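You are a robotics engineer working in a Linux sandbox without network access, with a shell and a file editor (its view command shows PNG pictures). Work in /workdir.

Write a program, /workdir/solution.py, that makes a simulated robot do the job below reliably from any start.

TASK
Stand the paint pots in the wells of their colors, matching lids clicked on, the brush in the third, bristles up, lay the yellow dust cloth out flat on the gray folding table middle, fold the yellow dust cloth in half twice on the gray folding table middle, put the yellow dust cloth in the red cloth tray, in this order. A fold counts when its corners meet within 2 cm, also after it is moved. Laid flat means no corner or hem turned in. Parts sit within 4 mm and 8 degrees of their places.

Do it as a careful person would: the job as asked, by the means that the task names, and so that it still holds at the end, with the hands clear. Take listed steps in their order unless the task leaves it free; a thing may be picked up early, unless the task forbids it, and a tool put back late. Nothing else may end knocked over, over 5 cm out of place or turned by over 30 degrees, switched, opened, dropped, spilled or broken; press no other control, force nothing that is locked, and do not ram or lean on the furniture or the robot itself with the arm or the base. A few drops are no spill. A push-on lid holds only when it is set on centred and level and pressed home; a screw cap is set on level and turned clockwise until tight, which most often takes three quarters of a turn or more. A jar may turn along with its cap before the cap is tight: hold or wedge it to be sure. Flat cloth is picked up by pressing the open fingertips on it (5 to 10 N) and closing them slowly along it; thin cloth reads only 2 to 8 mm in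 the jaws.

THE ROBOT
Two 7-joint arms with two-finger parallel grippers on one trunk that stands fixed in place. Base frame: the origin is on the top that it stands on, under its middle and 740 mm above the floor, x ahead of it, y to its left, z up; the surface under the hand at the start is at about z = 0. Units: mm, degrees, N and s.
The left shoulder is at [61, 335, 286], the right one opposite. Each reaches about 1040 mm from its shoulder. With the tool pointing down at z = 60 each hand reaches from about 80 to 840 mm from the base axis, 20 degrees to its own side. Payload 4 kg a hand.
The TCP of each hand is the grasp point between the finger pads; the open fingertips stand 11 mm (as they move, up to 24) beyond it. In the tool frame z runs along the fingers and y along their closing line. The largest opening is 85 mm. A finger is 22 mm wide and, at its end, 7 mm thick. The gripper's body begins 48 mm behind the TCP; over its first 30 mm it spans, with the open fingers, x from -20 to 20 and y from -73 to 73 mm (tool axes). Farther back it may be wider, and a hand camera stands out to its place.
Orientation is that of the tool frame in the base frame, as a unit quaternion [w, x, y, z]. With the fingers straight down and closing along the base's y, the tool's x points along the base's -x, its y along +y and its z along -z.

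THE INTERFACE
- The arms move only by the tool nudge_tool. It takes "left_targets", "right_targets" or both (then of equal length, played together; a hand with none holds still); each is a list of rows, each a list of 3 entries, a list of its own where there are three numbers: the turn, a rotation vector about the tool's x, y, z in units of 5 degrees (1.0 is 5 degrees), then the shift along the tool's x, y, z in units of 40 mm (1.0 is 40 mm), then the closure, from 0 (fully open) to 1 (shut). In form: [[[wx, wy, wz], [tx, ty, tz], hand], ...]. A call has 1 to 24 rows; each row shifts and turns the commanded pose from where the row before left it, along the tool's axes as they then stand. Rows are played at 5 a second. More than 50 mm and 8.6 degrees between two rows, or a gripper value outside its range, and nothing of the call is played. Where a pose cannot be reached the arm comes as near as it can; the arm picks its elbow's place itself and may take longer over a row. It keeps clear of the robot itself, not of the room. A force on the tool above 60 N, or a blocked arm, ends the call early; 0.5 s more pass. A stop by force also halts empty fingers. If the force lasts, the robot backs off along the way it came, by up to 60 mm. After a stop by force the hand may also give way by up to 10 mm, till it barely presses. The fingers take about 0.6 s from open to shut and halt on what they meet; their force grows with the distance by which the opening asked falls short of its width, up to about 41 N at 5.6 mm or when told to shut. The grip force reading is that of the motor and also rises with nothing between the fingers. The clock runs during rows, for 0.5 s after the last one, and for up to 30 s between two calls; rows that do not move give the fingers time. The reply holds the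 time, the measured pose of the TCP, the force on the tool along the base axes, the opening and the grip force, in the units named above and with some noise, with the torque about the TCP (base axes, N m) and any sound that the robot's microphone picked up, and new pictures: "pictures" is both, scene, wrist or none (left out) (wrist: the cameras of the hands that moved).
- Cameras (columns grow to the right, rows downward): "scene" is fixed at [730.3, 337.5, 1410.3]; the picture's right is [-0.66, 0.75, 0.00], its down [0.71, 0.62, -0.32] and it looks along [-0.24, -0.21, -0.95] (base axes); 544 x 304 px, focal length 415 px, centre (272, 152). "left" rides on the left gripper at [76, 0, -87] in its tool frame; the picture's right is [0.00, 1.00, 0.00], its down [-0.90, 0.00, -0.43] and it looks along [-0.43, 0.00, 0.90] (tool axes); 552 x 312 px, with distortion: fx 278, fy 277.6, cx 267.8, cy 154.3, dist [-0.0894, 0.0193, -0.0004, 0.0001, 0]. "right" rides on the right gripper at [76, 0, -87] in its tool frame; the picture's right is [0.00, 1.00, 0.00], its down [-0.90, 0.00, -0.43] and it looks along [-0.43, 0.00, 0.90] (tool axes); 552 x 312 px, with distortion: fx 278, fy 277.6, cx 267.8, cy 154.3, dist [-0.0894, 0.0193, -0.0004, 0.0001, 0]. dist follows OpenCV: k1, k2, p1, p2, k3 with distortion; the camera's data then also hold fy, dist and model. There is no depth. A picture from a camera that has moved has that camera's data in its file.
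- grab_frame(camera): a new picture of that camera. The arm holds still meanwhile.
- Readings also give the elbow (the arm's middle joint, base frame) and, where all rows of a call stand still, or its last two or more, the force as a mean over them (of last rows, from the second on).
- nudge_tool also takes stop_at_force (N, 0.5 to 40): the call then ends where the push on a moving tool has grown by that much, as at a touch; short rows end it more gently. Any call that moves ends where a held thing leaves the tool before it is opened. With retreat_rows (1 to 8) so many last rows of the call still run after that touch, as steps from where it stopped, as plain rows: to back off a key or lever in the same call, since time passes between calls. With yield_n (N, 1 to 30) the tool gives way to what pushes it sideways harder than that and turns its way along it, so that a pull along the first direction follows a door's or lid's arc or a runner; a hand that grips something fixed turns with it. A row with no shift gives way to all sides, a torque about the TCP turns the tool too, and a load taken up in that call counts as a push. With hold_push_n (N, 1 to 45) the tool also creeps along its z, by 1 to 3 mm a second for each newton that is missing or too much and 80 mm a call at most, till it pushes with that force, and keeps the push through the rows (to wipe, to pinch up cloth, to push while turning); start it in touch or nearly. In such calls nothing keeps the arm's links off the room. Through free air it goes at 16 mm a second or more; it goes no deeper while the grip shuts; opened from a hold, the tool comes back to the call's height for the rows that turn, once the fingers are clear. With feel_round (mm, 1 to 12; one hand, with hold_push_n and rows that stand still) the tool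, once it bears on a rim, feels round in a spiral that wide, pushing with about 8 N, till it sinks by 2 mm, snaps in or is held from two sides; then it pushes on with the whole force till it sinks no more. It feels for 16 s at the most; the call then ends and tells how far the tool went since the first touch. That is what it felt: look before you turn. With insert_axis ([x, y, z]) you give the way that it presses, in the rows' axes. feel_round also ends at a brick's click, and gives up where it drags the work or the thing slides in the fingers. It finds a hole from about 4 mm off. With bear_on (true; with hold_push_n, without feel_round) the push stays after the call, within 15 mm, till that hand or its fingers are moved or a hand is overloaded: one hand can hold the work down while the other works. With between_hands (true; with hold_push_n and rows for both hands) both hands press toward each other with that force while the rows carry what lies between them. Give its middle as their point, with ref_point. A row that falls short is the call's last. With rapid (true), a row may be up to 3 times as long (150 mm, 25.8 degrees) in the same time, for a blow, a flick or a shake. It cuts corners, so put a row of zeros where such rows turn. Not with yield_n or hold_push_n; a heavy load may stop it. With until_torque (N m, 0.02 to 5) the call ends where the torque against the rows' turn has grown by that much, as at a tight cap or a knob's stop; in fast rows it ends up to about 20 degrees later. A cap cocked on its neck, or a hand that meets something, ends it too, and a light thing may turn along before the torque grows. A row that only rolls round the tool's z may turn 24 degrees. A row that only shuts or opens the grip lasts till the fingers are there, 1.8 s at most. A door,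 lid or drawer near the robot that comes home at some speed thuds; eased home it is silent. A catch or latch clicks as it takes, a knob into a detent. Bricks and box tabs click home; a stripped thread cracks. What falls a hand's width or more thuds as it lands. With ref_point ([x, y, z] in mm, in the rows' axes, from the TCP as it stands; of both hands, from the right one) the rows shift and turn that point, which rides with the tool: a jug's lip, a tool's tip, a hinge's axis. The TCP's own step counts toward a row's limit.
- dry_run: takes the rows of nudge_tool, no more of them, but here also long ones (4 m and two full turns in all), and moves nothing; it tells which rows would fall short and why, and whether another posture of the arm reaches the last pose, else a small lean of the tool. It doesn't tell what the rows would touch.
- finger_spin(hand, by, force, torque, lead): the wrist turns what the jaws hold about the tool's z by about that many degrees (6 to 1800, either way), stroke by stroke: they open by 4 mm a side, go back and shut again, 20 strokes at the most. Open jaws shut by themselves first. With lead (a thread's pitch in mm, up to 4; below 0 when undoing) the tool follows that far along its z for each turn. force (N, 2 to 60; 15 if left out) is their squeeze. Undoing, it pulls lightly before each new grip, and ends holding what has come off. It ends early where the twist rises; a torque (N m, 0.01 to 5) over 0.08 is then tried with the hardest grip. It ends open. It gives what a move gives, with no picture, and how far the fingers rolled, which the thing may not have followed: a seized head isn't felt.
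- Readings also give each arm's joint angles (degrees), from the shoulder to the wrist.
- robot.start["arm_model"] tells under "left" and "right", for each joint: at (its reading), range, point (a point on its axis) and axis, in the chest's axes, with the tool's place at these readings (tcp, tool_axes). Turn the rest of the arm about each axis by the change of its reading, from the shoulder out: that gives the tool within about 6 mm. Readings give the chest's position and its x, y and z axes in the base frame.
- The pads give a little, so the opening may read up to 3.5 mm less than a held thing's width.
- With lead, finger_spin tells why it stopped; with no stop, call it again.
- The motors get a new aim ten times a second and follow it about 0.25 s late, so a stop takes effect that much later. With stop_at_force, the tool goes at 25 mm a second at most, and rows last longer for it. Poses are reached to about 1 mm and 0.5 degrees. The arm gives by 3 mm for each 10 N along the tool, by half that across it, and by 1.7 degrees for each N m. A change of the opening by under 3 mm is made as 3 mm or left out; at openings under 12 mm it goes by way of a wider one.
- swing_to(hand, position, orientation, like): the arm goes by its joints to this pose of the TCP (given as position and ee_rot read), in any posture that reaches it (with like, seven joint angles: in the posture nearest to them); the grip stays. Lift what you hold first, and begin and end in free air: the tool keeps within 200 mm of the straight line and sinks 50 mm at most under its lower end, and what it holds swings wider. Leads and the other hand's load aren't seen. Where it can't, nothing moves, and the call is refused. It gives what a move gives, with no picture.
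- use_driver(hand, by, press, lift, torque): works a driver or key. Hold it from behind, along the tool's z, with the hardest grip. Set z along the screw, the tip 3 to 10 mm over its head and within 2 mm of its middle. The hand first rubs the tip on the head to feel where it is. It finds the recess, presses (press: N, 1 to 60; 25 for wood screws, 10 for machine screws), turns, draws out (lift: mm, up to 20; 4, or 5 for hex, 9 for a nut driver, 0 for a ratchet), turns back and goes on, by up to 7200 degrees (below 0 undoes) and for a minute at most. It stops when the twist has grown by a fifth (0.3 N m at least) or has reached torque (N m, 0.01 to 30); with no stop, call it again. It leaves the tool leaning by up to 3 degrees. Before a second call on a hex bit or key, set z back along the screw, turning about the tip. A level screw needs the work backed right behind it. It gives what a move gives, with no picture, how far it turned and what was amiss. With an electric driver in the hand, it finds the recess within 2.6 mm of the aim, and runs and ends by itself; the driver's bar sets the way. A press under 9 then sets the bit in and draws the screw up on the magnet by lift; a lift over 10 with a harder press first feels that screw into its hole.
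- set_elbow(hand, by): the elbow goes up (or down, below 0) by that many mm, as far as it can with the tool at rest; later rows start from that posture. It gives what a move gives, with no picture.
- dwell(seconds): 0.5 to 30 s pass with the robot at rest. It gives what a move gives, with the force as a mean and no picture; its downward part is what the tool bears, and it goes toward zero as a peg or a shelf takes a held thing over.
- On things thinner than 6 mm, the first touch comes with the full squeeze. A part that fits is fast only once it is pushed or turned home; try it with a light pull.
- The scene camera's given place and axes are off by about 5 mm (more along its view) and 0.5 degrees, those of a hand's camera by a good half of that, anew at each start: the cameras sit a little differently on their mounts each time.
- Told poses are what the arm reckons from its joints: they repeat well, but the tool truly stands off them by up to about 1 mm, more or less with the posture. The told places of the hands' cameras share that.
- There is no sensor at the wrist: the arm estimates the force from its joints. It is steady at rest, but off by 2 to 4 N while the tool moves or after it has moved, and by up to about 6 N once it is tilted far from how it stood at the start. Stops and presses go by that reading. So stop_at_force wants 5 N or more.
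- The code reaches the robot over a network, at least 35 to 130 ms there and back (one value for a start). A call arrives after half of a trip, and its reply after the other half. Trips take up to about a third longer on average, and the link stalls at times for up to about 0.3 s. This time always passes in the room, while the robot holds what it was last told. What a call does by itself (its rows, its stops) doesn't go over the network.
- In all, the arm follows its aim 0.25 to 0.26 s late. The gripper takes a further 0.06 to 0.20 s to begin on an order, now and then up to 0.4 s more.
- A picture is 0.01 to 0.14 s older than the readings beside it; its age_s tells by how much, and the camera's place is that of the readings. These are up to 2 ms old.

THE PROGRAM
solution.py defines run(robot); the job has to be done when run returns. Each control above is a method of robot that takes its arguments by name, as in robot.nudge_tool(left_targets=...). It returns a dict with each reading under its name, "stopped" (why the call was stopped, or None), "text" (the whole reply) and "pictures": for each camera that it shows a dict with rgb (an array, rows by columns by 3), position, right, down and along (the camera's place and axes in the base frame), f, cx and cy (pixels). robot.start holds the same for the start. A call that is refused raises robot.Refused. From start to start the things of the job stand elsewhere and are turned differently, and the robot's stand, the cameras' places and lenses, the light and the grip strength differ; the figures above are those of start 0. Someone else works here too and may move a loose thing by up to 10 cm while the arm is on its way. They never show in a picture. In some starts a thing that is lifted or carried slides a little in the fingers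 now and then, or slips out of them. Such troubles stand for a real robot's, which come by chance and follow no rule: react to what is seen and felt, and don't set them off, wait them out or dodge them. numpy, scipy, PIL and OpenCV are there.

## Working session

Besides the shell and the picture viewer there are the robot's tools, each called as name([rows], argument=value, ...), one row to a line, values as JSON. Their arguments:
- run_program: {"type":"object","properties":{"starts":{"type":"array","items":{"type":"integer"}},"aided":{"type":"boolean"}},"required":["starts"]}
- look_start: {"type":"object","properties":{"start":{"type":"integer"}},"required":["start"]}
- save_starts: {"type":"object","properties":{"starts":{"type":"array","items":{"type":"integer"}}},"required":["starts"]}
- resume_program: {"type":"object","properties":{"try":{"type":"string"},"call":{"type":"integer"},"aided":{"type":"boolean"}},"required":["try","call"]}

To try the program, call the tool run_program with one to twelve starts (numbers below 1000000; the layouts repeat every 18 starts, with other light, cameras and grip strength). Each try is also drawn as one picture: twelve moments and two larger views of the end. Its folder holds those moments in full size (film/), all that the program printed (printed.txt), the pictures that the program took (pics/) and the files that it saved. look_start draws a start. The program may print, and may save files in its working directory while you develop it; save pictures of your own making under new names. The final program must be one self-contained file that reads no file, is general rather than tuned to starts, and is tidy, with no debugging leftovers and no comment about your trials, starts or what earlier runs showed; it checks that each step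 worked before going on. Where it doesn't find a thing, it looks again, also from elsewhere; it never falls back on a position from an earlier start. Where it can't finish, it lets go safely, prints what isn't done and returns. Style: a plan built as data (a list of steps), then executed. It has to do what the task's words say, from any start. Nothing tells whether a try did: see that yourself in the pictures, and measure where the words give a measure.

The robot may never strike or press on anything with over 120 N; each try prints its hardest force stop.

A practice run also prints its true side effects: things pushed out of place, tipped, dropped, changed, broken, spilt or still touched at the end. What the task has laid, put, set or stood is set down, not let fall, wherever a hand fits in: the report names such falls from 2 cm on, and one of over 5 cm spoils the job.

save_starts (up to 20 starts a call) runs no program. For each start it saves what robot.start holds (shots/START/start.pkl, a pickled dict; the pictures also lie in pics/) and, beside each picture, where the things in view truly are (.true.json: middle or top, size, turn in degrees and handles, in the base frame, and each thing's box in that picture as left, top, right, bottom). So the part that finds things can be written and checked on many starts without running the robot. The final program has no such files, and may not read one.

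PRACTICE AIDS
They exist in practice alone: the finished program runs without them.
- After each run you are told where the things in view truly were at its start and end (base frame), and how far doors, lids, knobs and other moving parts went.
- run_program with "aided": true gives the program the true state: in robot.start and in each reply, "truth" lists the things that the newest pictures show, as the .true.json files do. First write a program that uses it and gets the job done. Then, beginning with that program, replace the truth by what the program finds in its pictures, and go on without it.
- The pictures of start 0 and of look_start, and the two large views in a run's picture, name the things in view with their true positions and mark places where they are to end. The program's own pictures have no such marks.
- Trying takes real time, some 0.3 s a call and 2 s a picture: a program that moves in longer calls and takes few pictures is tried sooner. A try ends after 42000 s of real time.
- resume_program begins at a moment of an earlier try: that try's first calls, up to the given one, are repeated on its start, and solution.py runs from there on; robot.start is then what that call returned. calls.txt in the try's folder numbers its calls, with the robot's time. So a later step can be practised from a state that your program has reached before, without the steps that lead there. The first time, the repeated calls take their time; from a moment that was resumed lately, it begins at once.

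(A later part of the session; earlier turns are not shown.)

```bash
cd /workdir; cat src/a_core.py src/i_main.py src/f_sheet.py
```

```text
import contextlib
import dataclasses
import functools
import itertools
import math
import re

import cv2
import numpy as np
from scipy import ndimage, optimize
from scipy.spatial.transform import Rotation

FULL_OPEN = 85.0
CAMERA_TILT = 25.5
CAMERA_PLACE = np.array([76.0, 0.0, -87.0])
WRIST_TO_TCP = 309.5
GIVE = 0.3                      # mm that the arm gives along the tool for each newton
JOINT_GIVE = np.array([0.07, 0.075, 0.06, 0.05, 0, 0, 0])       # degrees that each joint gives for each N m


class Trouble(Exception):
    """A step cannot go on as planned."""


# ---------------------------------------------------------------- geometry
# A hand's pose is seven numbers: x, y, z of the TCP, the heading of the tool's x (the camera's side),
# the lean of the fingers toward the base's x and y, in degrees, and the opening.

def unit(v):
    v = np.asarray(v, float)
    return v / max(np.linalg.norm(v), 1e-9)


def apart(a, b):
    return float(np.linalg.norm(np.asarray(a)[:2] - np.asarray(b)[:2]))


def heading(degrees):
    return np.array([math.cos(math.radians(degrees)), math.sin(math.radians(degrees))])


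def bearing(v):
    return math.degrees(math.atan2(v[1], v[0]))


def wrap(degrees, period=360.0):
    return (degrees + period / 2) % period - period / 2


def across(v):
    return np.array([-v[1], v[0]])


def spun(v, degrees):
    """Vectors in the plane, turned anticlockwise."""
    c, s = heading(degrees)
    return np.asarray(v, float) @ np.array([[c, s], [-s, c]])


def pose(xy, z, yaw, lean=(0.0, 0.0), opening=FULL_OPEN):
    return np.array([xy[0], xy[1], z, yaw, lean[0], lean[1], opening], float)


def axes_of(p):
    """The tool's axes, as columns, for one pose or an array of poses."""
    flat = np.radians(np.reshape(p, (-1, 7))[:, 3:6])
    zero = np.zeros(len(flat))
    c, s = np.cos(flat[:, 0]), np.sin(flat[:, 0])
    upright = np.stack([c, s, zero, s, -c, zero, zero, zero, zero - 1], 1).reshape(-1, 3, 3)
    lean = Rotation.from_rotvec(np.c_[flat[:, 2], -flat[:, 1], zero]).as_matrix()
    return (lean @ upright).reshape(np.shape(p)[:-1] + (3, 3))


def pose_of(position, axes, near_yaw, opening):
    z = axes[:, 2]
    lean = unit(z[:2]) * math.degrees(math.acos(np.clip(-z[2], -1, 1)))
    upright = Rotation.from_rotvec([-lean[1], lean[0], 0.0], degrees=True).as_matrix() @ axes
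    return pose(position, position[2], near_yaw + wrap(bearing(upright[:, 0]) - near_yaw), lean, opening)


def moved(p, dxy=(0.0, 0.0), dz=0.0, opening=None):
    p = p + np.array([dxy[0], dxy[1], dz, 0, 0, 0, 0.0])
    if opening is not None:
        p[6] = opening
    return p


def tip_reach(opening):
    """How far the fingertips stand beyond the TCP at this opening."""
    return 24.0 - 0.935 * (56.94 - np.sqrt(57.15 ** 2 - (opening / 2 - 4.9) ** 2))


def tip_pose(xy, z, yaw, lean=(0.0, 0.0), opening=0.0):
    """The pose that puts the middle between the fingertips at this place."""
    return by_tips(pose(xy, z, yaw, lean, opening))


def by_tips(poses):
    """Poses given by the place of the fingertips, as poses of the TCP."""
    poses = np.array(poses)
    poses[..., :3] -= axes_of(poses)[..., 2] * tip_reach(poses[..., 6, None])
    return poses


def tip_of(p):
    return p[:3] + axes_of(p)[:, 2] * tip_reach(p[6])


def view_pose(xy, height, yaw, tilt=CAMERA_TILT, opening=FULL_OPEN):
    """The pose whose camera looks at this place from this height: straight down at the full tilt."""
    p = pose(np.asarray(xy)[:2] + heading(yaw) * height * math.tan(math.radians(CAMERA_TILT - tilt)),
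             height, yaw, heading(yaw) * tilt, opening)
    p[:3] -= axes_of(p) @ CAMERA_PLACE
    return p


def rows_between(a, b, step=45.0, angle=8.0):
    d = b - a
    tilt, lean = math.hypot(d[4], d[5]), max(math.hypot(a[4], a[5]), math.hypot(b[4], b[5]))
    return max(np.linalg.norm(d[:3]) / step, math.hypot(abs(d[3]) + tilt * lean / 120, tilt) / angle)


# ---------------------------------------------------------------- the arms

class Kinematics:
    """An arm's joints, worked for many postures at once."""

    def __init__(self, model, chest, chest_axes, sign):
        frame = np.array(chest_axes, float).T
        self.sign = sign
        self.rest = np.radians(model["at"])
        self.limits = np.array(model["range"], float)
        self.points = np.array(model["point"]) @ frame.T + chest
        self.axes = np.array([unit(a) for a in model["axis"]]) @ frame.T
        self.skews = np.array([np.cross(np.eye(3), a) for a in self.axes])
        self.tcp = frame @ model["tcp"] + chest
        self.tool = Rotation.from_matrix(frame @ np.array(model["tool_axes"]).T).as_matrix()
        self.foot, self.shoulder = self.points[0], self.points[1]
        self.upper = np.linalg.norm(self.points[3] - self.points[1])
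        self.fore = np.linalg.norm(self.points[5] - self.points[3])

    def forward(self, q):
        """For each posture: the TCP, the tool's axes, and each joint's point and axis."""
        rot, shift = np.tile(np.eye(3), (len(q), 1, 1)), np.zeros((len(q), 3))
        points, axes = np.empty((len(q), 7, 3)), np.empty((len(q), 7, 3))
        for i, skew in enumerate(self.skews):
            points[:, i], axes[:, i] = rot @ self.points[i] + shift, rot @ self.axes[i]
            angle = (q[:, i] - self.rest[i])[:, None, None]
            rot = rot @ (np.eye(3) + np.sin(angle) * skew + (1 - np.cos(angle)) * (skew @ skew))
            shift = points[:, i] - rot @ self.points[i]
        return rot @ self.tcp + shift, rot @ self.tool, points, axes

    def follow(self, q, poses, rounds=3):
        """The postures that the least joint motion reaches, their joints' points, and the misses in mm."""
        goal, q = axes_of(poses), q.copy()
        for left in range(rounds, -1, -1):
            tcp, tool, points, axes = self.forward(q)
            twist = np.cross(tool, goal, axis=1).sum(2) / 2
            miss = np.c_[poses[:, :3] - tcp, 200 * twist]
            size = np.linalg.norm(miss, axis=1)
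            if not left or size.max() < 1:
                return q, points, size
            jac = np.concatenate([np.cross(axes, tcp[:, None] - points), 200 * axes], 2)
            miss *= np.minimum(1, 120 / np.maximum(size, 1e-6))[:, None]
            q += (jac @ np.linalg.solve(jac.transpose(0, 2, 1) @ jac + 60 * np.eye(6), miss[..., None]))[..., 0]

    def upright(self, poses):
        """The postures with the elbow up that reach these poses."""
        z = axes_of(poses)[:, :, 2]
        arm = poses[:, :3] - WRIST_TO_TCP * z - self.shoulder
        span = np.clip(np.linalg.norm(arm, axis=1), abs(self.upper - self.fore) + 1, self.upper + self.fore - 1)
        azimuth = np.arctan2(arm[:, 1], arm[:, 0])
        lift = np.arctan2(np.hypot(arm[:, 0], arm[:, 1]), arm[:, 2]) - np.arccos(
            (self.upper ** 2 + span ** 2 - self.fore ** 2) / (2 * self.upper * span))
        bend = np.arccos((span ** 2 - self.upper ** 2 - self.fore ** 2) / (2 * self.upper * self.fore))
        pitch = np.arctan2(z[:, 0] * np.cos(azimuth) + z[:, 1] * np.sin(azimuth), z[:, 2]) % (2 * np.pi)
        roll = -self.sign * (np.radians(poses[:, 3]) - azimuth)
        q = np.c_[-self.sign * azimuth, lift, 0 * lift, bend, 0 * lift, pitch - lift - bend, roll]
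        return self.follow(q, poses, 12)[0]


def swivel(points):
    """How far the elbow has swung out of the upright plane through the shoulder and the wrist, in degrees."""
    upper, reach = points[..., 3, :] - points[..., 1, :], points[..., 5, :] - points[..., 1, :]
    side = np.cross([0, 0, 1.0], reach)
    over = np.cross(reach, side) / np.linalg.norm(reach, axis=-1, keepdims=True)
    return abs(np.degrees(np.arctan2((upper * side).sum(-1), (upper * over).sum(-1))))


class Hand:
    """One arm: its model, its newest readings and the pose that it was last told."""

    def __init__(self, side, start):
        self.side = side
        self.sign = 1 if side == "left" else -1
        self.model = Kinematics(start["arm_model"][side], np.array(start["chest position"]), start["chest axes"],
                                self.sign)
        self.read(start)
        self.aim = moved(self.pose, opening=FULL_OPEN)

    def read(self, reply):
        def get(name):
            return np.array(reply[f"{self.side}_{name}"], float)

        w, x, y, z = get("ee_rot")
        self.joints = np.radians(get("joint angles"))
        self.swivel = float(swivel(self.model.forward(self.joints[None])[2])[0])
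        self.force = get("wrist_force")
        self.opening = float(get("gripper_width"))
        rolled = self.joints.copy()
        rolled[[4, 6]] = 0
        axes = self.model.forward(rolled[None])[3][0]
        yaw = wrap(bearing(axes[5]) - 90) - self.sign * math.degrees(
            self.joints[6] + self.joints[4] * math.cos(self.joints[5]))
        self.pose = pose_of(get("position"), Rotation.from_quat([x, y, z, w]).as_matrix(), yaw, self.opening)

    @property
    def twisted(self):
        """Whether the shoulder or the wrist has turned over, so that it bends the other way than in the upright posture."""
        upright = self.model.upright(self.pose[None])[0]
        return bool(np.any((np.degrees(upright[[1, 5]]) > 8) & (np.degrees(self.joints[[1, 5]]) < -8)))

    def braced(self, force):
        """The aim that keeps the hand in its place, and level, while the arm gives under this push from below."""
        _, _, points, axes = self.model.forward(self.joints[None])
        levers = np.cross(axes[0], tip_of(self.pose) - points[0])
        turns = JOINT_GIVE * levers[:, 2] * force / 1000
        shift, tilt = np.radians(turns) @ levers, turns @ axes[0]
        return self.aim - (shift[0], shift[1], 0, 0, -tilt[1], tilt[0], 0)

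    def outward(self, xy):
        """The heading from the shoulder to this place: the middle of the wrist's range there."""
        return bearing(np.asarray(xy)[:2] - self.model.shoulder[:2])

    def yaws(self, xy, yaw, period=180.0):
        """The headings, whole periods from this one, that lie in the wrist's range at this place."""
        middle = self.outward(xy)
        first = middle + wrap(yaw - middle, period)
        count = int(180 / period) + 1
        return [first + k * period for k in range(-count, count + 1) if abs(first + k * period - middle) < 165]


class Path:
    """Rows for one hand or both, gathered before they are played."""

    def __init__(self, *hands):
        self.hands = hands
        self.rows = {hand: [hand.aim] for hand in hands}

    def ends(self):
        return [self.rows[hand][-1] for hand in self.hands]

    def to(self, *goals, speed=220.0, rows=1):
        """Straight on to one pose for each hand, at most at this speed in mm/s."""
        count = max([rows] + [math.ceil(rows_between(a, b, speed / 5) - 1e-6) for a, b in zip(self.ends(), goals)])
        for hand, start, goal in zip(self.hands, self.ends(), goals):
            self.rows[hand] += [start + (goal - start) * i / count for i in range(1, count + 1)]
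        return self

    def through(self, keys, speed=220.0):
        """On through a list of poses for each hand, without halting at them."""
        keys = np.array([np.vstack([start, way]) for start, way in zip(self.ends(), keys)])
        legs = [max(rows_between(a, b, speed / 5) for a, b in zip(keys[:, i], keys[:, i + 1])) + 1e-6
                for i in range(keys.shape[1] - 1)]
        marks = np.r_[0, np.cumsum(legs)]
        times = np.linspace(0, marks[-1], math.ceil(marks[-1]) + 1)[1:]
        for hand, way in zip(self.hands, keys):
            self.rows[hand] += list(np.array([np.interp(times, marks, column) for column in way.T]).T)
        return self

    def up(self, dz, **how):
        return self.to(*[moved(p, dz=dz) for p in self.ends()], **how)

    def grip(self, opening, rows=1):
        return self.to(*[moved(p, opening=opening) for p in self.ends()], rows=rows)

    def wait(self, rows):
        return self.to(*self.ends(), rows=rows)


# ---------------------------------------------------------------- the job

PATIENCE = 3300.0               # s after which a step that has failed is not tried again


@dataclasses.dataclass
class Step:
    """A step of the job. Where it fails, the job goes back to the step that is named; with none, it ends there."""
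    words: str
    action: object
    back_to: str = None


def make_plan(scene):
    parts, cloth = PartHandler(scene), ClothWork(scene)
    flat = "lay the cloth out flat"
    return [Step("find the things", scene.survey, "find the things"),
            *[Step(words, functools.partial(parts.fit_in, name)) for words, name in (
                ("stand the cream pot in its well", "cream pot"), ("stand the green pot in its well", "green pot"),
                ("click the cream lid on", "cream lid"), ("click the green lid on", "green lid"),
                ("stand the brush in the third well", "brush"))],
            Step(flat, cloth.lay_flat, flat),
            Step("fold the cloth in half", cloth.fold_once, flat),
            Step("press the crease", cloth.press_crease, flat),
            Step("fold the cloth in half again", cloth.fold_again, flat),
            Step("put the cloth in the tray", cloth.stow, flat)]


def clear_away(body):
    """Lowers whatever the hands still hold, lets go and takes them up out of the way."""
    holding = [hand for hand in body.hands if hand.aim[6] < 5 and hand.opening > 0.8]
    with contextlib.suppress(Trouble, body.robot.Refused):
        if holding:
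            height = min(tip_of(hand.aim)[2] for hand in holding)
            body.play(Path(*holding).up(min(-1, 20 - height), speed=25), stop_at_force=8)
    for hand in body.hands:
        with contextlib.suppress(Trouble, body.robot.Refused):
            if hand.aim[6] < 40 or tip_of(hand.aim)[2] < SAFE_HEIGHT:
                body.play(Path(hand).grip(max(44, hand.aim[6]), 3).up(max(1, SAFE_HEIGHT - tip_of(hand.aim)[2])))


def execute(plan, body, repeats=40):
    """Goes through the plan; gives the steps that are not done."""
    index = 0
    while index < len(plan):
        step = plan[index]
        try:
            step.action()
            index += 1
        except (Trouble, body.robot.Refused) as trouble:
            print(f"{step.words}: {trouble}")
            clear_away(body)
            if not step.back_to or not repeats or body.reply["clock"] > PATIENCE:
                break
            index, repeats = [other.words for other in plan].index(step.back_to), repeats - 1
    return plan[index:]


def run(robot):
    body = Body(robot)
    undone = execute(make_plan(Scene(body)), body)
    clear_away(body)
    print("not done: " + "; ".join(step.words for step in undone) if undone else "all done")


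# ---------------------------------------------------------------- seeing the cloth

CLOTH = np.array([333.0, 272.0])


def fit_line(points):
    """A point on the line through these points, its direction, and how far they stray from it."""
    dx, dy, x, y = cv2.fitLine(np.float32(points), cv2.DIST_HUBER, 0.7, 0.01, 0.01)[:, 0].astype(float)
    along = np.array([dx, dy]) * np.sign(np.array([dx, dy]) @ (points[-1] - points[0]))
    return np.array([x, y]), along, float(np.std((points - (x, y)) @ across(along)))


def crossing(first, second):
    normal = across(second[1])
    return first[0] + first[1] * ((second[0] - first[0]) @ normal) / (first[1] @ normal + 1e-9)


def side_lengths(corners):
    return np.linalg.norm(np.roll(corners, -1, 0) - corners, axis=1)


def is_yellow(colours):
    red, blue = colours[..., 1], colours[..., 2]
    return (blue < -0.52) & (red < 0.6) & (red < -0.45 * blue)


def wings(view, hand, line):
    """How far a cloth that is pinched across its middle reaches along a line and against it: mostly, and at the most."""
    tip, out, aside, reaches = tip_of(hand.pose)[:2], np.arange(40.0, 190), np.arange(-44.0, 45, 2), []
    for way in (line, -line):
        places = tip + out[:, None] * way + aside[:, None, None] * across(line)
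        colours, seen = view.at(np.dstack([places, np.full(places.shape[:2], 3.0)]))
        cloth = opened(is_yellow(colours) & seen, 1)
        ends = [out[row].max() for row in cloth if row.sum() > 50]
        reaches.append(np.percentile(ends, (50, 92)) if len(ends) > 4 else (math.nan, math.nan))
    return np.array(reaches)


@dataclasses.dataclass(eq=False)
class Corner:
    """A point of the outline that may be one of the cloth's corners."""
    xy: np.ndarray
    sides: tuple                # the headings in which the outline leaves it, anticlockwise and clockwise
    index: int = 0
    trust: float = 1.0
    curled: bool = False        # whether its very tip is turned under


class Sheet:
    """The cloth as one picture shows it from above: its outline runs anticlockwise, a point to each mm."""

    def __init__(self, view, near, reach=330, z=2.0):
        self.grid, colours, seen = view.plan(z, near, reach, 1.0)
        self.shade = colours[..., 0]
        red, blue = colours[..., 1], colours[..., 2]
        yellow = is_yellow(colours) & seen
        sheen = (blue < -0.27) & (red < -0.5 * blue) & (red > 0) & (self.shade > 0) & seen
        sheen &= closed(yellow, 12) | closed(yellow | opened(sheen & ~yellow, 4), 5)
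        found = blobs(opened(closed(yellow | sheen, 2), 2), 2500)
        if not found:
            raise Trouble("the cloth is not in sight")
        self.mask = ndimage.binary_fill_holes(found[0])
        border = max(cv2.findContours(self.mask.astype(np.uint8), cv2.RETR_EXTERNAL, cv2.CHAIN_APPROX_NONE)[0], key=len)[:, 0]
        self.whole = ndimage.minimum_filter(seen, 9, mode="constant")[border[:, 1], border[:, 0]].mean() > 0.985
        points = ndimage.gaussian_filter1d(self.grid[border[:, 1], border[:, 0]], 1.5, axis=0, mode="wrap")
        points = points[::int(np.sign(cv2.contourArea(np.float32(points), True)))]
        run = np.r_[0, np.cumsum(np.linalg.norm(np.diff(points, axis=0), axis=1))]
        self.outline = np.array([np.interp(np.arange(run[-1]), run, column) for column in points.T]).T
        self.area, self.centre = float(self.mask.sum()), self.grid[self.mask].mean(0)

    def stretch(self, first, last):
        return self.outline.take(np.arange(first, last), 0, mode="wrap")

    def quad(self):
        """The four-sided figure that fits the outline; its first side is a long one."""
        box = rectangle(*box_round(self.outline))[::-1]
        box = np.roll(box, int(apart(box[0], box[1]) < apart(box[1], box[2])), 0)
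        lines = []
        for a, b in zip(box, np.roll(box, -1, 0)):
            along, depth = ((self.outline - a) @ np.c_[unit(b - a), across(unit(b - a))]).T
            mine = (depth < 45) & (along > 14) & (along < apart(a, b) - 14)
            lines.append(fit_line(self.outline[mine][np.argsort(along[mine])]) if mine.sum() > 20 else (a, unit(b - a)))
        return np.array([crossing(lines[i - 1], lines[i]) for i in range(4)])

    def strays(self):
        """How far the outline strays from its four-sided figure, in mm: along the sides, and at each corner."""
        quad = self.quad()
        sides = np.array([block(a, b, 0, 0) for a, b in zip(quad, np.roll(quad, 1, 0))])
        reach, off = np.linalg.norm(self.outline[:, None] - quad, axis=2), plan_gap(self.outline, sides).min(1)
        near = reach <= np.clip(1.7 * reach.min(0), 30, 60)
        return off[~near.any(1)].max(initial=0), np.maximum(reach.min(0) - 2, (off[:, None] * near).max(0))

    def flaws(self, size):
        """How far the outline is from a rectangle of this size, in mm: in length, in width, along its sides, at its corners."""
        along, corners = self.strays()
        return np.r_[abs(side_lengths(self.quad()).reshape(2, 2) - size).max(0), along, corners.max()]

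    def fits(self, size, *limits):
        return bool(np.all(self.flaws(size) < limits))

    @property
    def folded(self):
        """Whether it is small and square like a cloth that is folded."""
        return self.area < 0.6 * np.prod(CLOTH) and self.area > 0.88 * np.prod(box_round(self.outline)[2:])

    def roughness(self, region):
        """The steepest changes of shade within a region, in per cent for each mm."""
        slopes = np.hypot(*np.gradient(cv2.GaussianBlur(self.shade, (0, 0), 1.8)))
        return 100 * float(np.percentile(slopes[region], 97)) if region.any() else math.inf

    def inside(self, margin):
        return cv2.distanceTransform(self.mask.astype(np.uint8), cv2.DIST_L2, 3) > margin

    def corners(self):
        """The outline's points that look most like a corner lying flat: sharp, square, straight-sided and smooth."""
        before, after = (np.roll(self.outline, step, 0) - self.outline for step in (14, -14))
        angles = np.degrees(np.arctan2(after[:, 0] * before[:, 1] - after[:, 1] * before[:, 0], (after * before).sum(1))) % 360
        inside, corners = self.inside(4), []
        for i in np.flatnonzero((angles == ndimage.minimum_filter1d(angles, 41, mode="wrap")) & (angles < 135)):
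            first, second = fit_line(self.stretch(i - 30, i - 4)), fit_line(self.stretch(i + 5, i + 31))
            angle = 180 - wrap(bearing(second[1]) - bearing(first[1]))
            blunt = min(apart(crossing(first, second), self.outline[i]), 8.0)
            inward = bearing(second[1] - first[1])
            rough = self.roughness(inside & (np.linalg.norm(self.grid - self.outline[i], axis=2) < 42))
            doubt = ((angle - 90) / 22) ** 2 + (max(0.0, blunt - 2) / 2.5) ** 2 + ((first[2] + second[2]) / 1.2) ** 2 \
                + min(3.0, (rough / 2.5) ** 2)
            corners.append(Corner(self.outline[i] - heading(inward) * min(blunt, 2.5),
                                  (bearing(second[1]), bearing(-first[1])), i, math.exp(-doubt / 2)))
        return sorted(corners, key=lambda corner: -corner.trust)

    def hem_end(self, index, last):
        """A plain point of the outline, to stand in for the first or the last corner of a hem."""
        along = bearing(fit_line(self.stretch(index - 15, index + 16))[1]) + 90 * last
        return Corner(self.outline[index % len(self.outline)], (along, along + 90), index, 0.04)

    def hems(self):
        """Stretches of the outline that may each be one hem: how likely that is, its two ends, and its true length."""
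        corners, round_it, hems = self.corners()[:6], len(self.outline), []
        pairs = list(itertools.permutations(corners, 2))
        for corner in corners[:3]:
            pairs += [(corner, self.hem_end(corner.index + 220, True)), (self.hem_end(corner.index - 220, False), corner)]
        sides = (self.quad() - np.roll(self.quad(), 1, 0)) * (self.area > 0.65 * np.prod(CLOTH))
        before, after = (np.roll(self.outline, step, 0) for step in (40, -40))
        chords = (after - before) / np.linalg.norm(after - before, axis=1, keepdims=True)
        dents = ((self.outline - before) * chords[:, ::-1] * [-1, 1]).sum(1)
        for a, b in pairs:
            gap, length = apart(a.xy, b.xy), (b.index - a.index) % round_it
            if gap < 110 or length > 420:
                continue
            side = CLOTH[int(length < 305 and abs(sides @ unit(b.xy - a.xy)).max() < 292)]
            dent = max(0.0, dents.take(np.arange(a.index + 25, a.index + length - 25), mode="wrap").max() - 3)
            between = max([0.0] + [corner.trust for corner in corners if 20 < (corner.index - a.index) % round_it < length - 20])
            worth = math.sqrt(max(a.trust, 0.005) * max(b.trust, 0.005)) * min(1.0, length / 200) ** 2 \
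                + 0.3 * math.exp(-((gap - side) / 16) ** 2) * (length < gap * 1.04 and a in corners and b in corners)
            worth *= (1.0 if side == CLOTH[1] else 0.6 * math.exp(-(max(0, length - 345) / 30) ** 2)) \
                / (1 + (dent / 9) ** 2) / (1 + (between / 0.25) ** 2)
            hems.append((worth, a, b, side if min(a.trust, b.trust) > 0.1 and length > 160 else min(side, length)))
        return [hem for hem in hems if hem[3] > 210]

    def curled_hems(self, held):
        """Where the cloth lies open but for the tip of a corner, other than the ones last held: the hems that end there."""
        quad = self.quad()
        quad, flaws = (values[::int(np.sign(cv2.contourArea(np.float32(quad), True)))] for values in (quad, self.strays()[1]))
        corners = [Corner(xy, (bearing(quad[(i + 1) % 4] - xy), bearing(quad[i - 1] - xy)),
                          curled=flaw > 8.5 and all(apart(xy, other) > 70 for other in held))
                   for i, (xy, flaw) in enumerate(zip(quad, flaws))]
        return [((0.4, 1.0)[short] * (a.curled + b.curled), a, b, CLOTH[short]) for a, b in zip(corners, corners[1:] + corners[:1])
                for short in [int(apart(a.xy, b.xy) < 295)] if (a.curled or b.curled) and self.fits(CLOTH, 22, 16, 14, 36)]
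```

```bash
cd /workdir; cat src/b_plan.py
```

```text
# ---------------------------------------------------------------- rehearsing a motion

FORBIDDEN = 100.0               # the cost from which a way is not gone
SAFE_HEIGHT = 130.0             # fingertips this high pass over all that stands on the table
SWING_HEIGHT = 180.0            # and from this height they do so in a swing, which may sink

# Balls that cover the hand, in the tool's axes: x, y when shut, y gained for each mm of opening, z, radius.
FINGER_BALLS = np.array([(x, s * y, s * 0.5, z, r) for s in (-1, 1) for x, y, z, r in (
    (-6, 3, -5, 5), (6, 3, -5, 5), (-5, 5, -18, 7), (5, 5, -18, 7), (0, 9, -32, 11), (0, 16, -48, 15))])
PALM_BALLS = np.array([(0, -41, -0.14, -68, 22), (0, 41, 0.14, -68, 22), (0, 0, 0, -75, 28), (0, 0, 0, -115, 44),
                       (0, 0, 0, -160, 46), (0, 0, 0, -210, 46), (0, 0, 0, -260, 48), (0, 0, 0, -310, 54),
                       (78, 0, 0, -97, 33), (45, 0, 0, -120, 30), (-20, 0, 0, -92, 32)])
HAND_BALLS = np.vstack([FINGER_BALLS, PALM_BALLS])
COLUMN_HEIGHTS = np.arange(30.0, 300, 50)
BALL_RADII = np.r_[HAND_BALLS[:, 4], [48.0] * 4, [54.0] * 6, [52.0] * len(COLUMN_HEIGHTS)]
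OUTER = slice(0, len(HAND_BALLS))
COARSE = np.r_[4, 10, len(FINGER_BALLS):len(BALL_RADII)]
COARSE_RADII = BALL_RADII[COARSE] + np.r_[18, 18, [0] * (len(COARSE) - 2)]
DRIFT_RADII = COARSE_RADII + 16 * (COARSE >= len(HAND_BALLS))       # an elbow's place is less sure than a hand's
# The robot's own middle: its foot, the plate on it, the mast and the head.
TRUNK_BALLS = np.array([(0, 0, 15, 54), (45, 0, 98, 36), (0, 0, 98, 40), (-50, 0, 98, 40), (-100, 0, 98, 45)]
                       + [(-0.27 * z, 0, 100 + z, 32) for z in range(40, 800, 45)] + [(-220, 0, 950, 130)], float)


def hand_balls(poses):
    opening = poses[..., 6, None]
    z = HAND_BALLS[:, 3] + (np.arange(len(HAND_BALLS)) < len(FINGER_BALLS)) * tip_reach(opening)
    local = np.stack([HAND_BALLS[:, 0] + 0 * z, HAND_BALLS[:, 1] + HAND_BALLS[:, 2] * opening, z], -1)
    return poses[..., None, :3] + local @ np.swapaxes(axes_of(poses), -1, -2)


def arm_balls(model, poses, points):
    shoulder, elbow, wrist = (points[..., i, None, :] for i in (1, 3, 5))
    column = np.c_[np.tile(model.foot[:2], (len(COLUMN_HEIGHTS), 1)), COLUMN_HEIGHTS]
    return np.concatenate([hand_balls(poses),
                           wrist + (elbow - wrist) * np.linspace(0.2, 0.8, 4)[:, None],
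                           elbow + (shoulder - elbow) * np.linspace(0, 0.85, 6)[:, None],
                           np.broadcast_to(column, poses.shape[:-1] + column.shape)], -2)


def subdivided(rows, parts):
    """Rows along the second axis, with each step between them cut into so many parts."""
    steps = [rows[:, :-1] + np.diff(rows, axis=1) * i / parts for i in range(1, parts + 1)]
    return np.concatenate([rows[:, :1], np.stack(steps, 2).reshape(len(rows), -1, *rows.shape[2:])], 1)


def gap_between(a, a_radii, b, b_radii):
    """The least gap between two sets of balls, over all leading axes."""
    square = (a ** 2).sum(-1)[..., :, None] + (b ** 2).sum(-1)[..., None, :] - 2 * a @ np.swapaxes(b, -1, -2)
    return (np.sqrt(np.maximum(square, 0)) - a_radii[:, None] - b_radii).min((-1, -2))


def block(a, b, radius, height):
    """Something that stands on the table: a line in the plane, a radius round it, and its height."""
    return np.array([a[0], a[1], b[0], b[1], radius, height], float)


def table_top(left_edge):
    return block((-1e4, left_edge - 1e5), (1e4, left_edge - 1e5), 1e5, 0)


def plan_gap(xy, blocks):
    """How far each point lies from each block's outline, seen from above."""
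    start, line = blocks[:, :2], blocks[:, 2:4] - blocks[:, :2]
    offset = np.asarray(xy)[..., None, :2] - start
    along = np.clip((offset * line).sum(-1) / np.maximum((line ** 2).sum(-1), 1e-9), 0, 1)
    return np.linalg.norm(offset - along[..., None] * line, axis=-1) - blocks[:, 4]


def block_gap(balls, radii, blocks):
    if not len(blocks):
        return np.full(balls.shape[:-2], 1e3)
    blocks = np.array(blocks)
    side, above = plan_gap(balls, blocks), balls[..., 2, None] - blocks[:, 5]
    gap = np.hypot(np.maximum(side, 0), np.maximum(above, 0)) + np.minimum(np.maximum(side, above), 0)
    return (gap - radii[:, None]).min((-1, -2))


def squeeze(margin, hard, easy):
    """A cost that is nothing with an easy margin, 1 at the hard limit and forbidding beyond it."""
    short = np.maximum(easy - margin, 0) / (easy - hard)
    return np.where(margin < hard, FORBIDDEN * short, short ** 2)


def tightest(margins, hard, easy, leaving=False):
    """The cost of the least margin along the second axis. A way may leave a place that is too tight."""
    return squeeze(margins.min(1) + leaving * np.maximum(hard + 3 - margins[:, 0], 0), hard, easy)


LEANS = np.array([[(x, y) for y in range(-40, 41, 8)] for x in range(-32, 33, 8)], float)


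def lean_strains(hand, tips, leans):
    """How hard it comes to the arm to have its fingertips at each place with each of that place's leans."""
    angle = np.radians(np.linalg.norm(leans, axis=-1, keepdims=True))
    back = np.concatenate([-np.radians(leans) * np.sinc(angle / np.pi), np.cos(angle)], -1)
    arm = tips[:, None, None] + back * (WRIST_TO_TCP + 24) - hand.model.shoulder
    span, aside = np.linalg.norm(arm, axis=-1), np.linalg.norm(arm[..., :2], axis=-1)
    trunk = gap_between(tips[:, None, None, None] + back[..., None, :] * np.array([[110.0], [220.0], [330.0]]),
                        np.full(3, 52.0), TRUNK_BALLS[:9, :3], TRUNK_BALLS[:9, 3])
    return sum((np.maximum(short, 0) / scale) ** 2 for short, scale in (
        (280 - span, 14), (span - 695, 14), (190 - aside, 40), (35 - trunk, 12), (angle[..., 0] - 0.72, 0.03)))


def easy_leans(tips, wishes):
    """For each hand and place of its fingertips, a lean near the wished one that keeps the arm at ease.

    Hands that are near each other splay apart, and lean alike along the line between them."""
    first, last = (tips[hand][:, :2] for hand in (list(tips)[0], list(tips)[-1]))
    span = np.linalg.norm(last - first, axis=1)[:, None, None, None]
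    line = np.where(span > 1, (last - first)[:, None, None] / np.maximum(span, 1), [1.0, 0.0])
    grid = LEANS[..., :1] * line + LEANS[..., 1:] * line[..., ::-1] * [-1, 1]
    costs, splays = {}, {}
    for hand, side in zip(tips, (1, -1)):
        splays[hand] = line * side * np.clip((160 - span) / 6, 0, 12) * (span > 1)
        costs[hand] = lean_strains(hand, tips[hand], grid + splays[hand]) \
            + ((grid - wishes[:, None, None]) ** 2).sum(-1) / 15 ** 2
    shared = sum(cost.min(2, keepdims=True) for cost in costs.values())
    leans = {}
    for hand, cost in costs.items():
        cost = np.where(span[..., 0] < 200, cost - cost.min(2, keepdims=True) + shared, cost)
        weight = np.exp(-4 * (cost - cost.min((1, 2), keepdims=True)))[..., None]
        leans[hand] = (weight * grid).sum((1, 2)) / weight.sum((1, 2)) + splays[hand][:, 0, 0]
    return leans


class Rehearsal:
    """Ways that one hand might go, each a list of key poses, tried on the arm's model."""

    def __init__(self, hand, ways, blocks, steps=3, from_here=False):
        self.ways = np.array(ways)
        model, poses = hand.model, subdivided(self.ways, steps)
        q = np.tile(hand.joints, (len(ways), 1)) if from_here else model.upright(poses[:, 0])
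        joints, points, misses = [], [], []
        for i in range(poses.shape[1]):
            q, at, miss = model.follow(q, poses[:, i], 6)
            joints.append(q), points.append(at), misses.append(miss)
        joints, points = np.degrees(np.stack(joints, 1)), np.stack(points, 1)
        self.swivel = swivel(points)
        balls = arm_balls(model, *[subdivided(rows, 4 if from_here else 1) for rows in (poses, points)])
        self.balls, hand_only = balls[:, :, COARSE], (balls[:, :, OUTER], BALL_RADII[OUTER])
        self.trunk_gap = gap_between(self.balls, DRIFT_RADII, TRUNK_BALLS[:, :3], TRUNK_BALLS[:, 3])
        own, palm = len(BALL_RADII) - len(COLUMN_HEIGHTS) - 1, len(FINGER_BALLS)
        cost = functools.partial(tightest, leaving=from_here)
        self.parts = {
            "reach": squeeze(-np.max(misses, 0), -6.0, -2.0),
            "joints": cost(np.minimum(joints - model.limits[:, 0], model.limits[:, 1] - joints),
                           np.array([8, 8, 8, 2.5, 8, 3, 7]), np.array([40, 30, 60, 14, 50, 15, 35])).sum(1),
            "posture": (np.minimum(joints[:, int(from_here):, 1].min(1), 0) / 16) ** 2 + (self.swivel.max(1) / 40) ** 2,
            "trunk": cost(self.trunk_gap, 8, 35),
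            "column": cost(gap_between(*hand_only, balls[:, :, own:], BALL_RADII[own:]), 15, 45),
            "things": 3 * cost(block_gap(*hand_only, blocks[1:]), 1.5, 14),
            "table": cost(block_gap(balls[:, :, palm:own], BALL_RADII[palm:own], blocks[:1]), 6, 20)}
        self.cost = sum(self.parts.values())


class Body:
    """The robot's controls."""

    def __init__(self, robot):
        self.robot = robot
        self.left, self.right = self.hands = [Hand(side, robot.start) for side in ("left", "right")]
        self.reply = robot.start
        self.heard, self.row_reached = "", 0
        self.table = table_top(1e4)
        self.things = lambda: []

    def blocks(self):
        """The table's top and then all that stands on it."""
        return [self.table] + self.things()

    def other(self, hand):
        return self.right if hand is self.left else self.left

    def take(self, reply):
        self.reply = reply
        self.heard += reply["text"]
        for hand in self.hands:
            hand.read(reply)
        return reply["stopped"]

    @staticmethod
    def row(a, b):
        axes = axes_of(a)
        spin = Rotation.from_matrix(axes.T @ axes_of(b)).as_rotvec(degrees=True) / 5
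        return [spin.tolist(), (axes.T @ (b[:3] - a[:3]) / 40).tolist(), float(np.clip(1 - b[6] / FULL_OPEN, 0, 1))]

    def foresee(self, rows):
        """For each hand at each of its rows: how far its elbow will have swung, and the arm's gap to the rest of the robot."""
        trials = [Rehearsal(hand, [poses], [self.table], 1, True) for hand, poses in rows.items()]
        between = gap_between(trials[0].balls, COARSE_RADII, trials[1].balls, COARSE_RADII) if len(trials) == 2 else math.inf
        return (np.array([trial.swivel[0] for trial in trials]),
                np.array([np.minimum(trial.trunk_gap, between + 12)[0, ::4] for trial in trials]))

    def make_room(self, rows):
        """Raises the elbows if these rows would take an arm too near the rest of the robot; tells whether there is room."""
        if self.foresee(rows)[1].min() >= 14:
            return True
        self.raise_elbows(rows, 9)
        return self.foresee(rows)[1].min() >= 14

    def rows_at_ease(self, path, first):
        """How many rows of a path, from this one on, can be played before an elbow has drifted far, or near the robot."""
        rows = {hand: np.array(path.rows[hand][first:first + 25]) for hand in path.hands}
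        if not any(len(poses) > 2 and rows_between(poses.min(0), poses.max(0)) > 1.2 for poses in rows.values()):
            return 24
        swivels, gaps = self.foresee({hand: poses[::2] for hand, poses in rows.items()})
        return min([24, *2 * np.flatnonzero(np.any((swivels > 50) | (swivels > 14) & (gaps < 22), 0)) - 2])

    def play(self, path, **options):
        """Plays a path; tells why it stopped early, or None."""
        first, count = 0, len(path.rows[path.hands[0]]) - 1
        while first < count:
            length = 24 if options else self.rows_at_ease(path, first)
            if length < 3:
                self.raise_elbows(path.hands, 9)
                length = max(3, self.rows_at_ease(path, first))
            rows = {hand: path.rows[hand][first:first + length + 1] for hand in path.hands}
            targets = {hand.side + "_targets": [self.row(a, b) for a, b in zip(poses, poses[1:])]
                       for hand, poses in rows.items()}
            stopped = self.take(self.robot.nudge_tool(**targets, **options))
            for hand, poses in rows.items():
                hand.aim = poses[-1]
                if stopped or "hold_push_n" in options or rows_between(hand.aim, hand.pose, 1.6, 1.0) > 1:
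                    down = axes_of(hand.pose)[:, 2]
                    load = -float(hand.force @ down)
                    hand.aim = moved(hand.pose, opening=hand.aim[6])
                    hand.aim[:3] += down * GIVE * (load if load > 4 and not stopped else 0)
            if stopped:
                row = re.search(r"row (\d+)", stopped)
                self.row_reached = min(count, first + (int(row.group(1)) if row else length))
                return stopped
            first += length
        return None

    def play_out(self, path):
        """Plays a path to its end, also where the cloth leaves a hand on the way; tells whether it did leave."""
        stopped, left = self.play(path), False
        while stopped:
            if "left the tool" not in stopped:
                raise Trouble(f"the way is barred: {stopped}")
            rest = [path.rows[hand][self.row_reached:] for hand in path.hands]
            path, left = Path(*path.hands).through(rest, 130), True
            stopped = self.play(path)
        return left

    def rate(self, ways):
        """The cost of each way. Both hands go the ways of the same number together; a hand with none rests."""
        trials = [Rehearsal(hand, ways.get(hand, [[self.rest_pose(hand)]]), self.blocks()) for hand in self.hands]
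        between = gap_between(trials[0].balls, COARSE_RADII, trials[1].balls, COARSE_RADII)
        return sum(trial.cost + tightest(trial.trunk_gap[:, -4:], 19, 36) for trial in trials) \
            + 2 * tightest(between, 10, 45) + tightest(between[:, -4:], 21, 30)

    def polish(self, ways, stiffness, rounds=5, count=36):
        """Searches at random for leans that make these ways easier; the fingertips keep their places.

        For each key, the stiffness is the cost of ten degrees; the first key keeps its lean. Gives the cost and the ways."""
        random = np.random.default_rng(0)
        tips = {hand: np.array([np.r_[tip_of(p), p[3:]] for p in way]) for hand, way in ways.items()}
        places = np.linspace(0, 4, len(stiffness))[:, None]
        blend = np.maximum(0, 1 - abs(places - np.arange(1, 5)))
        blend[1:, 0] = np.maximum(blend[1:, 0], places[1:, 0] < 1)
        best, spread = np.zeros((len(ways), 4, 2)), 9.0
        for _ in range(rounds):
            shape = (count,) + best.shape
            draws = best + spread * (random.normal(size=shape) * 0.6 + random.normal(size=(count, 1, 4, 2)) * 0.7) \
                * (random.random((count, 1, 4, 1)) < 0.7)
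            draws[0] = best
            offsets = np.zeros((count, len(ways), len(stiffness), 7))
            offsets[..., 4:6] = blend @ draws
            tried = {hand: by_tips(keys + offsets[:, i]) for i, (hand, keys) in enumerate(tips.items())}
            costs = self.rate(tried) + ((offsets / 10) ** 2).sum((1, 3)) @ stiffness
            i = np.argmin(costs)
            best, spread = draws[i], spread * (0.9 if costs[i] > FORBIDDEN else 0.6)
        return float(costs[i]), {hand: keys[i] for hand, keys in tried.items()}

    def swing(self, hand, goal):
        """Goes by the joints to this pose, with the elbow up; tells what hindered it, or None."""
        if tip_of(hand.aim)[2] < SWING_HEIGHT - 10:
            self.play(Path(hand).up(SWING_HEIGHT - tip_of(hand.aim)[2]))
        x, y, z, w = Rotation.from_matrix(axes_of(goal)).as_quat()
        like = np.degrees(hand.model.upright(goal[None])[0])
        try:
            stopped = self.take(self.robot.swing_to(hand=hand.side, position=goal[:3].tolist(),
                                                    orientation=[w, x, y, z], like=like.tolist()))
        except self.robot.Refused as refusal:
            return str(refusal)
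        hand.aim = moved(hand.pose, opening=hand.aim[6])
        return stopped

    def rest_pose(self, hand):
        return pose((410, 450) if hand is self.left else (420, -350), 260, 5, opening=hand.aim[6])

    def routes(self, hand, goal):
        """Ways of five keys from where the hand is to the goal: at once, early or late, over the top or by the side."""
        start, rest = hand.aim, self.rest_pose(hand)
        quarters = [start + (goal - start) * i / 4 for i in range(5)]
        bow = np.outer([0, 0.8, 1, 0.8, 0], np.eye(7)[2] * 90)
        out = np.outer([0, 0.8, 1, 0.8, 0], np.r_[heading(hand.outward(quarters[2])) * 110, np.zeros(5)])
        rest[3] = quarters[2][3]
        ways = np.array([quarters, quarters + bow, quarters + out, quarters + out + bow,
                         [start, quarters[2], goal, goal, goal], [start, start, start, quarters[2], goal],
                         [start, rest, rest, rest, goal], [start, rest, goal, goal, goal]])
        lengths = [sum(rows_between(a, b) for a, b in zip(way, way[1:])) for way in ways]
        return ways, np.array(lengths) / 25 + [0, 0.1, 0.1, 0.2, 0.3, 0.3, 0.3, 0.3]

    def best_route(self, goals):
        """The best routes of the left and the right hand to their goals, and their cost."""
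        routes = [self.routes(hand, goals[hand]) for hand in self.hands]
        trials = [Rehearsal(hand, ways, self.blocks(), from_here=True) for hand, (ways, _) in zip(self.hands, routes)]
        left, right = (trial.cost + extra for trial, (_, extra) in zip(trials, routes))
        gaps = gap_between(trials[0].balls[:, :, None], COARSE_RADII, trials[1].balls.swapaxes(0, 1), COARSE_RADII)
        total = left[:, None] + right + 2 * tightest(gaps, 8, 45, True)
        i, j = np.unravel_index(np.argmin(total), total.shape)
        return (routes[0][0][i], routes[1][0][j]), float(total[i, j])

    def route(self, goals):
        """The best routes to the goals, and their cost; a hand with no goal gives way if it must."""
        ways, cost = self.best_route({hand: goals.get(hand, hand.aim) for hand in self.hands})
        if len(goals) == 1 and cost > 2:
            aside = self.best_route({hand: goals.get(hand, self.rest_pose(hand)) for hand in self.hands})
            ways, cost = min((ways, cost), (aside[0], aside[1] + 0.5), key=lambda choice: choice[1])
        return ways, cost

    def go(self, ways):
        moving = {hand: way for hand, way in zip(self.hands, ways) if np.ptp(way, axis=0).max() > 1e-6}
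        return self.play(Path(*moving).through(moving.values())) if moving else None

    def draw_near(self, goals):
        """Goes a part of the way and sets the elbows right there, since they drift on long ways; tells whether it could."""
        for shares in ((1, 0.7), (0.7, 1), (0.7, 0.7), (1, 0), (0, 1), (0.4, 0.4)):
            ways, cost = self.best_route({hand: hand.aim + (goals.get(hand, hand.aim) - hand.aim) * share
                                          for hand, share in zip(self.hands, shares)})
            if cost < 8:
                stopped = self.go(ways)
                self.raise_elbows(self.hands, 9)
                return not stopped
        return False

    def travel(self, goals):
        """Takes the hands through free air to these poses."""
        low = [hand for hand in goals if tip_of(hand.aim)[2] < SAFE_HEIGHT - 25
               and np.linalg.norm((hand.aim - goals[hand])[:3]) > 45]
        if low:
            self.play(Path(*low).to(*[moved(hand.aim, dz=SAFE_HEIGHT - tip_of(hand.aim)[2]) for hand in low]))
        self.raise_elbows(goals, 28)
        ways, cost = self.route(goals)
        if cost >= FORBIDDEN and self.draw_near(goals):
            ways, cost = self.route(goals)
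        stopped = self.go(ways) if cost < FORBIDDEN else self.swing_round(goals)
        if not stopped and (not self.arrived(goals) or any(hand.twisted for hand in goals)):
            stopped = self.swing_round(goals) or (None if self.arrived(goals) else "an arm fell short")
        if stopped:
            raise Trouble(f"the way is barred: {stopped}")

    def raise_elbows(self, hands, drift):
        """Brings back up the elbows that have swung sideways by more than so many degrees."""
        for hand in hands:
            if hand.swivel > drift:
                with contextlib.suppress(self.robot.Refused):
                    self.take(self.robot.set_elbow(hand=hand.side, by=150))

    def arrived(self, goals):
        """Whether the hands are at their goals, with the arms at ease."""
        self.raise_elbows(goals, 13)
        return all(rows_between(hand.pose, goal, 12, 5) < 1 and hand.swivel < 40 for hand, goal in goals.items())

    def swing_round(self, goals):
        """Reaches the goals by the joints and by way of the rest poses, where no straight route serves."""
        for hand in sorted(self.hands, key=lambda hand: -hand.sign * hand.aim[1]):
            if rows_between(hand.aim, self.rest_pose(hand)) > 0.5 or hand.swivel > 25 or hand.twisted:
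                self.swing(hand, self.rest_pose(hand))
        ways, cost = self.best_route({hand: goals.get(hand, hand.aim) for hand in self.hands})
        if cost < FORBIDDEN:
            return self.go(ways)
        for hand, goal in goals.items():
            stopped = self.swing(hand, moved(goal, dz=max(0.0, SWING_HEIGHT - tip_of(goal)[2])))
            if stopped:
                return stopped
        return self.play(Path(*goals).to(*goals.values()))
```

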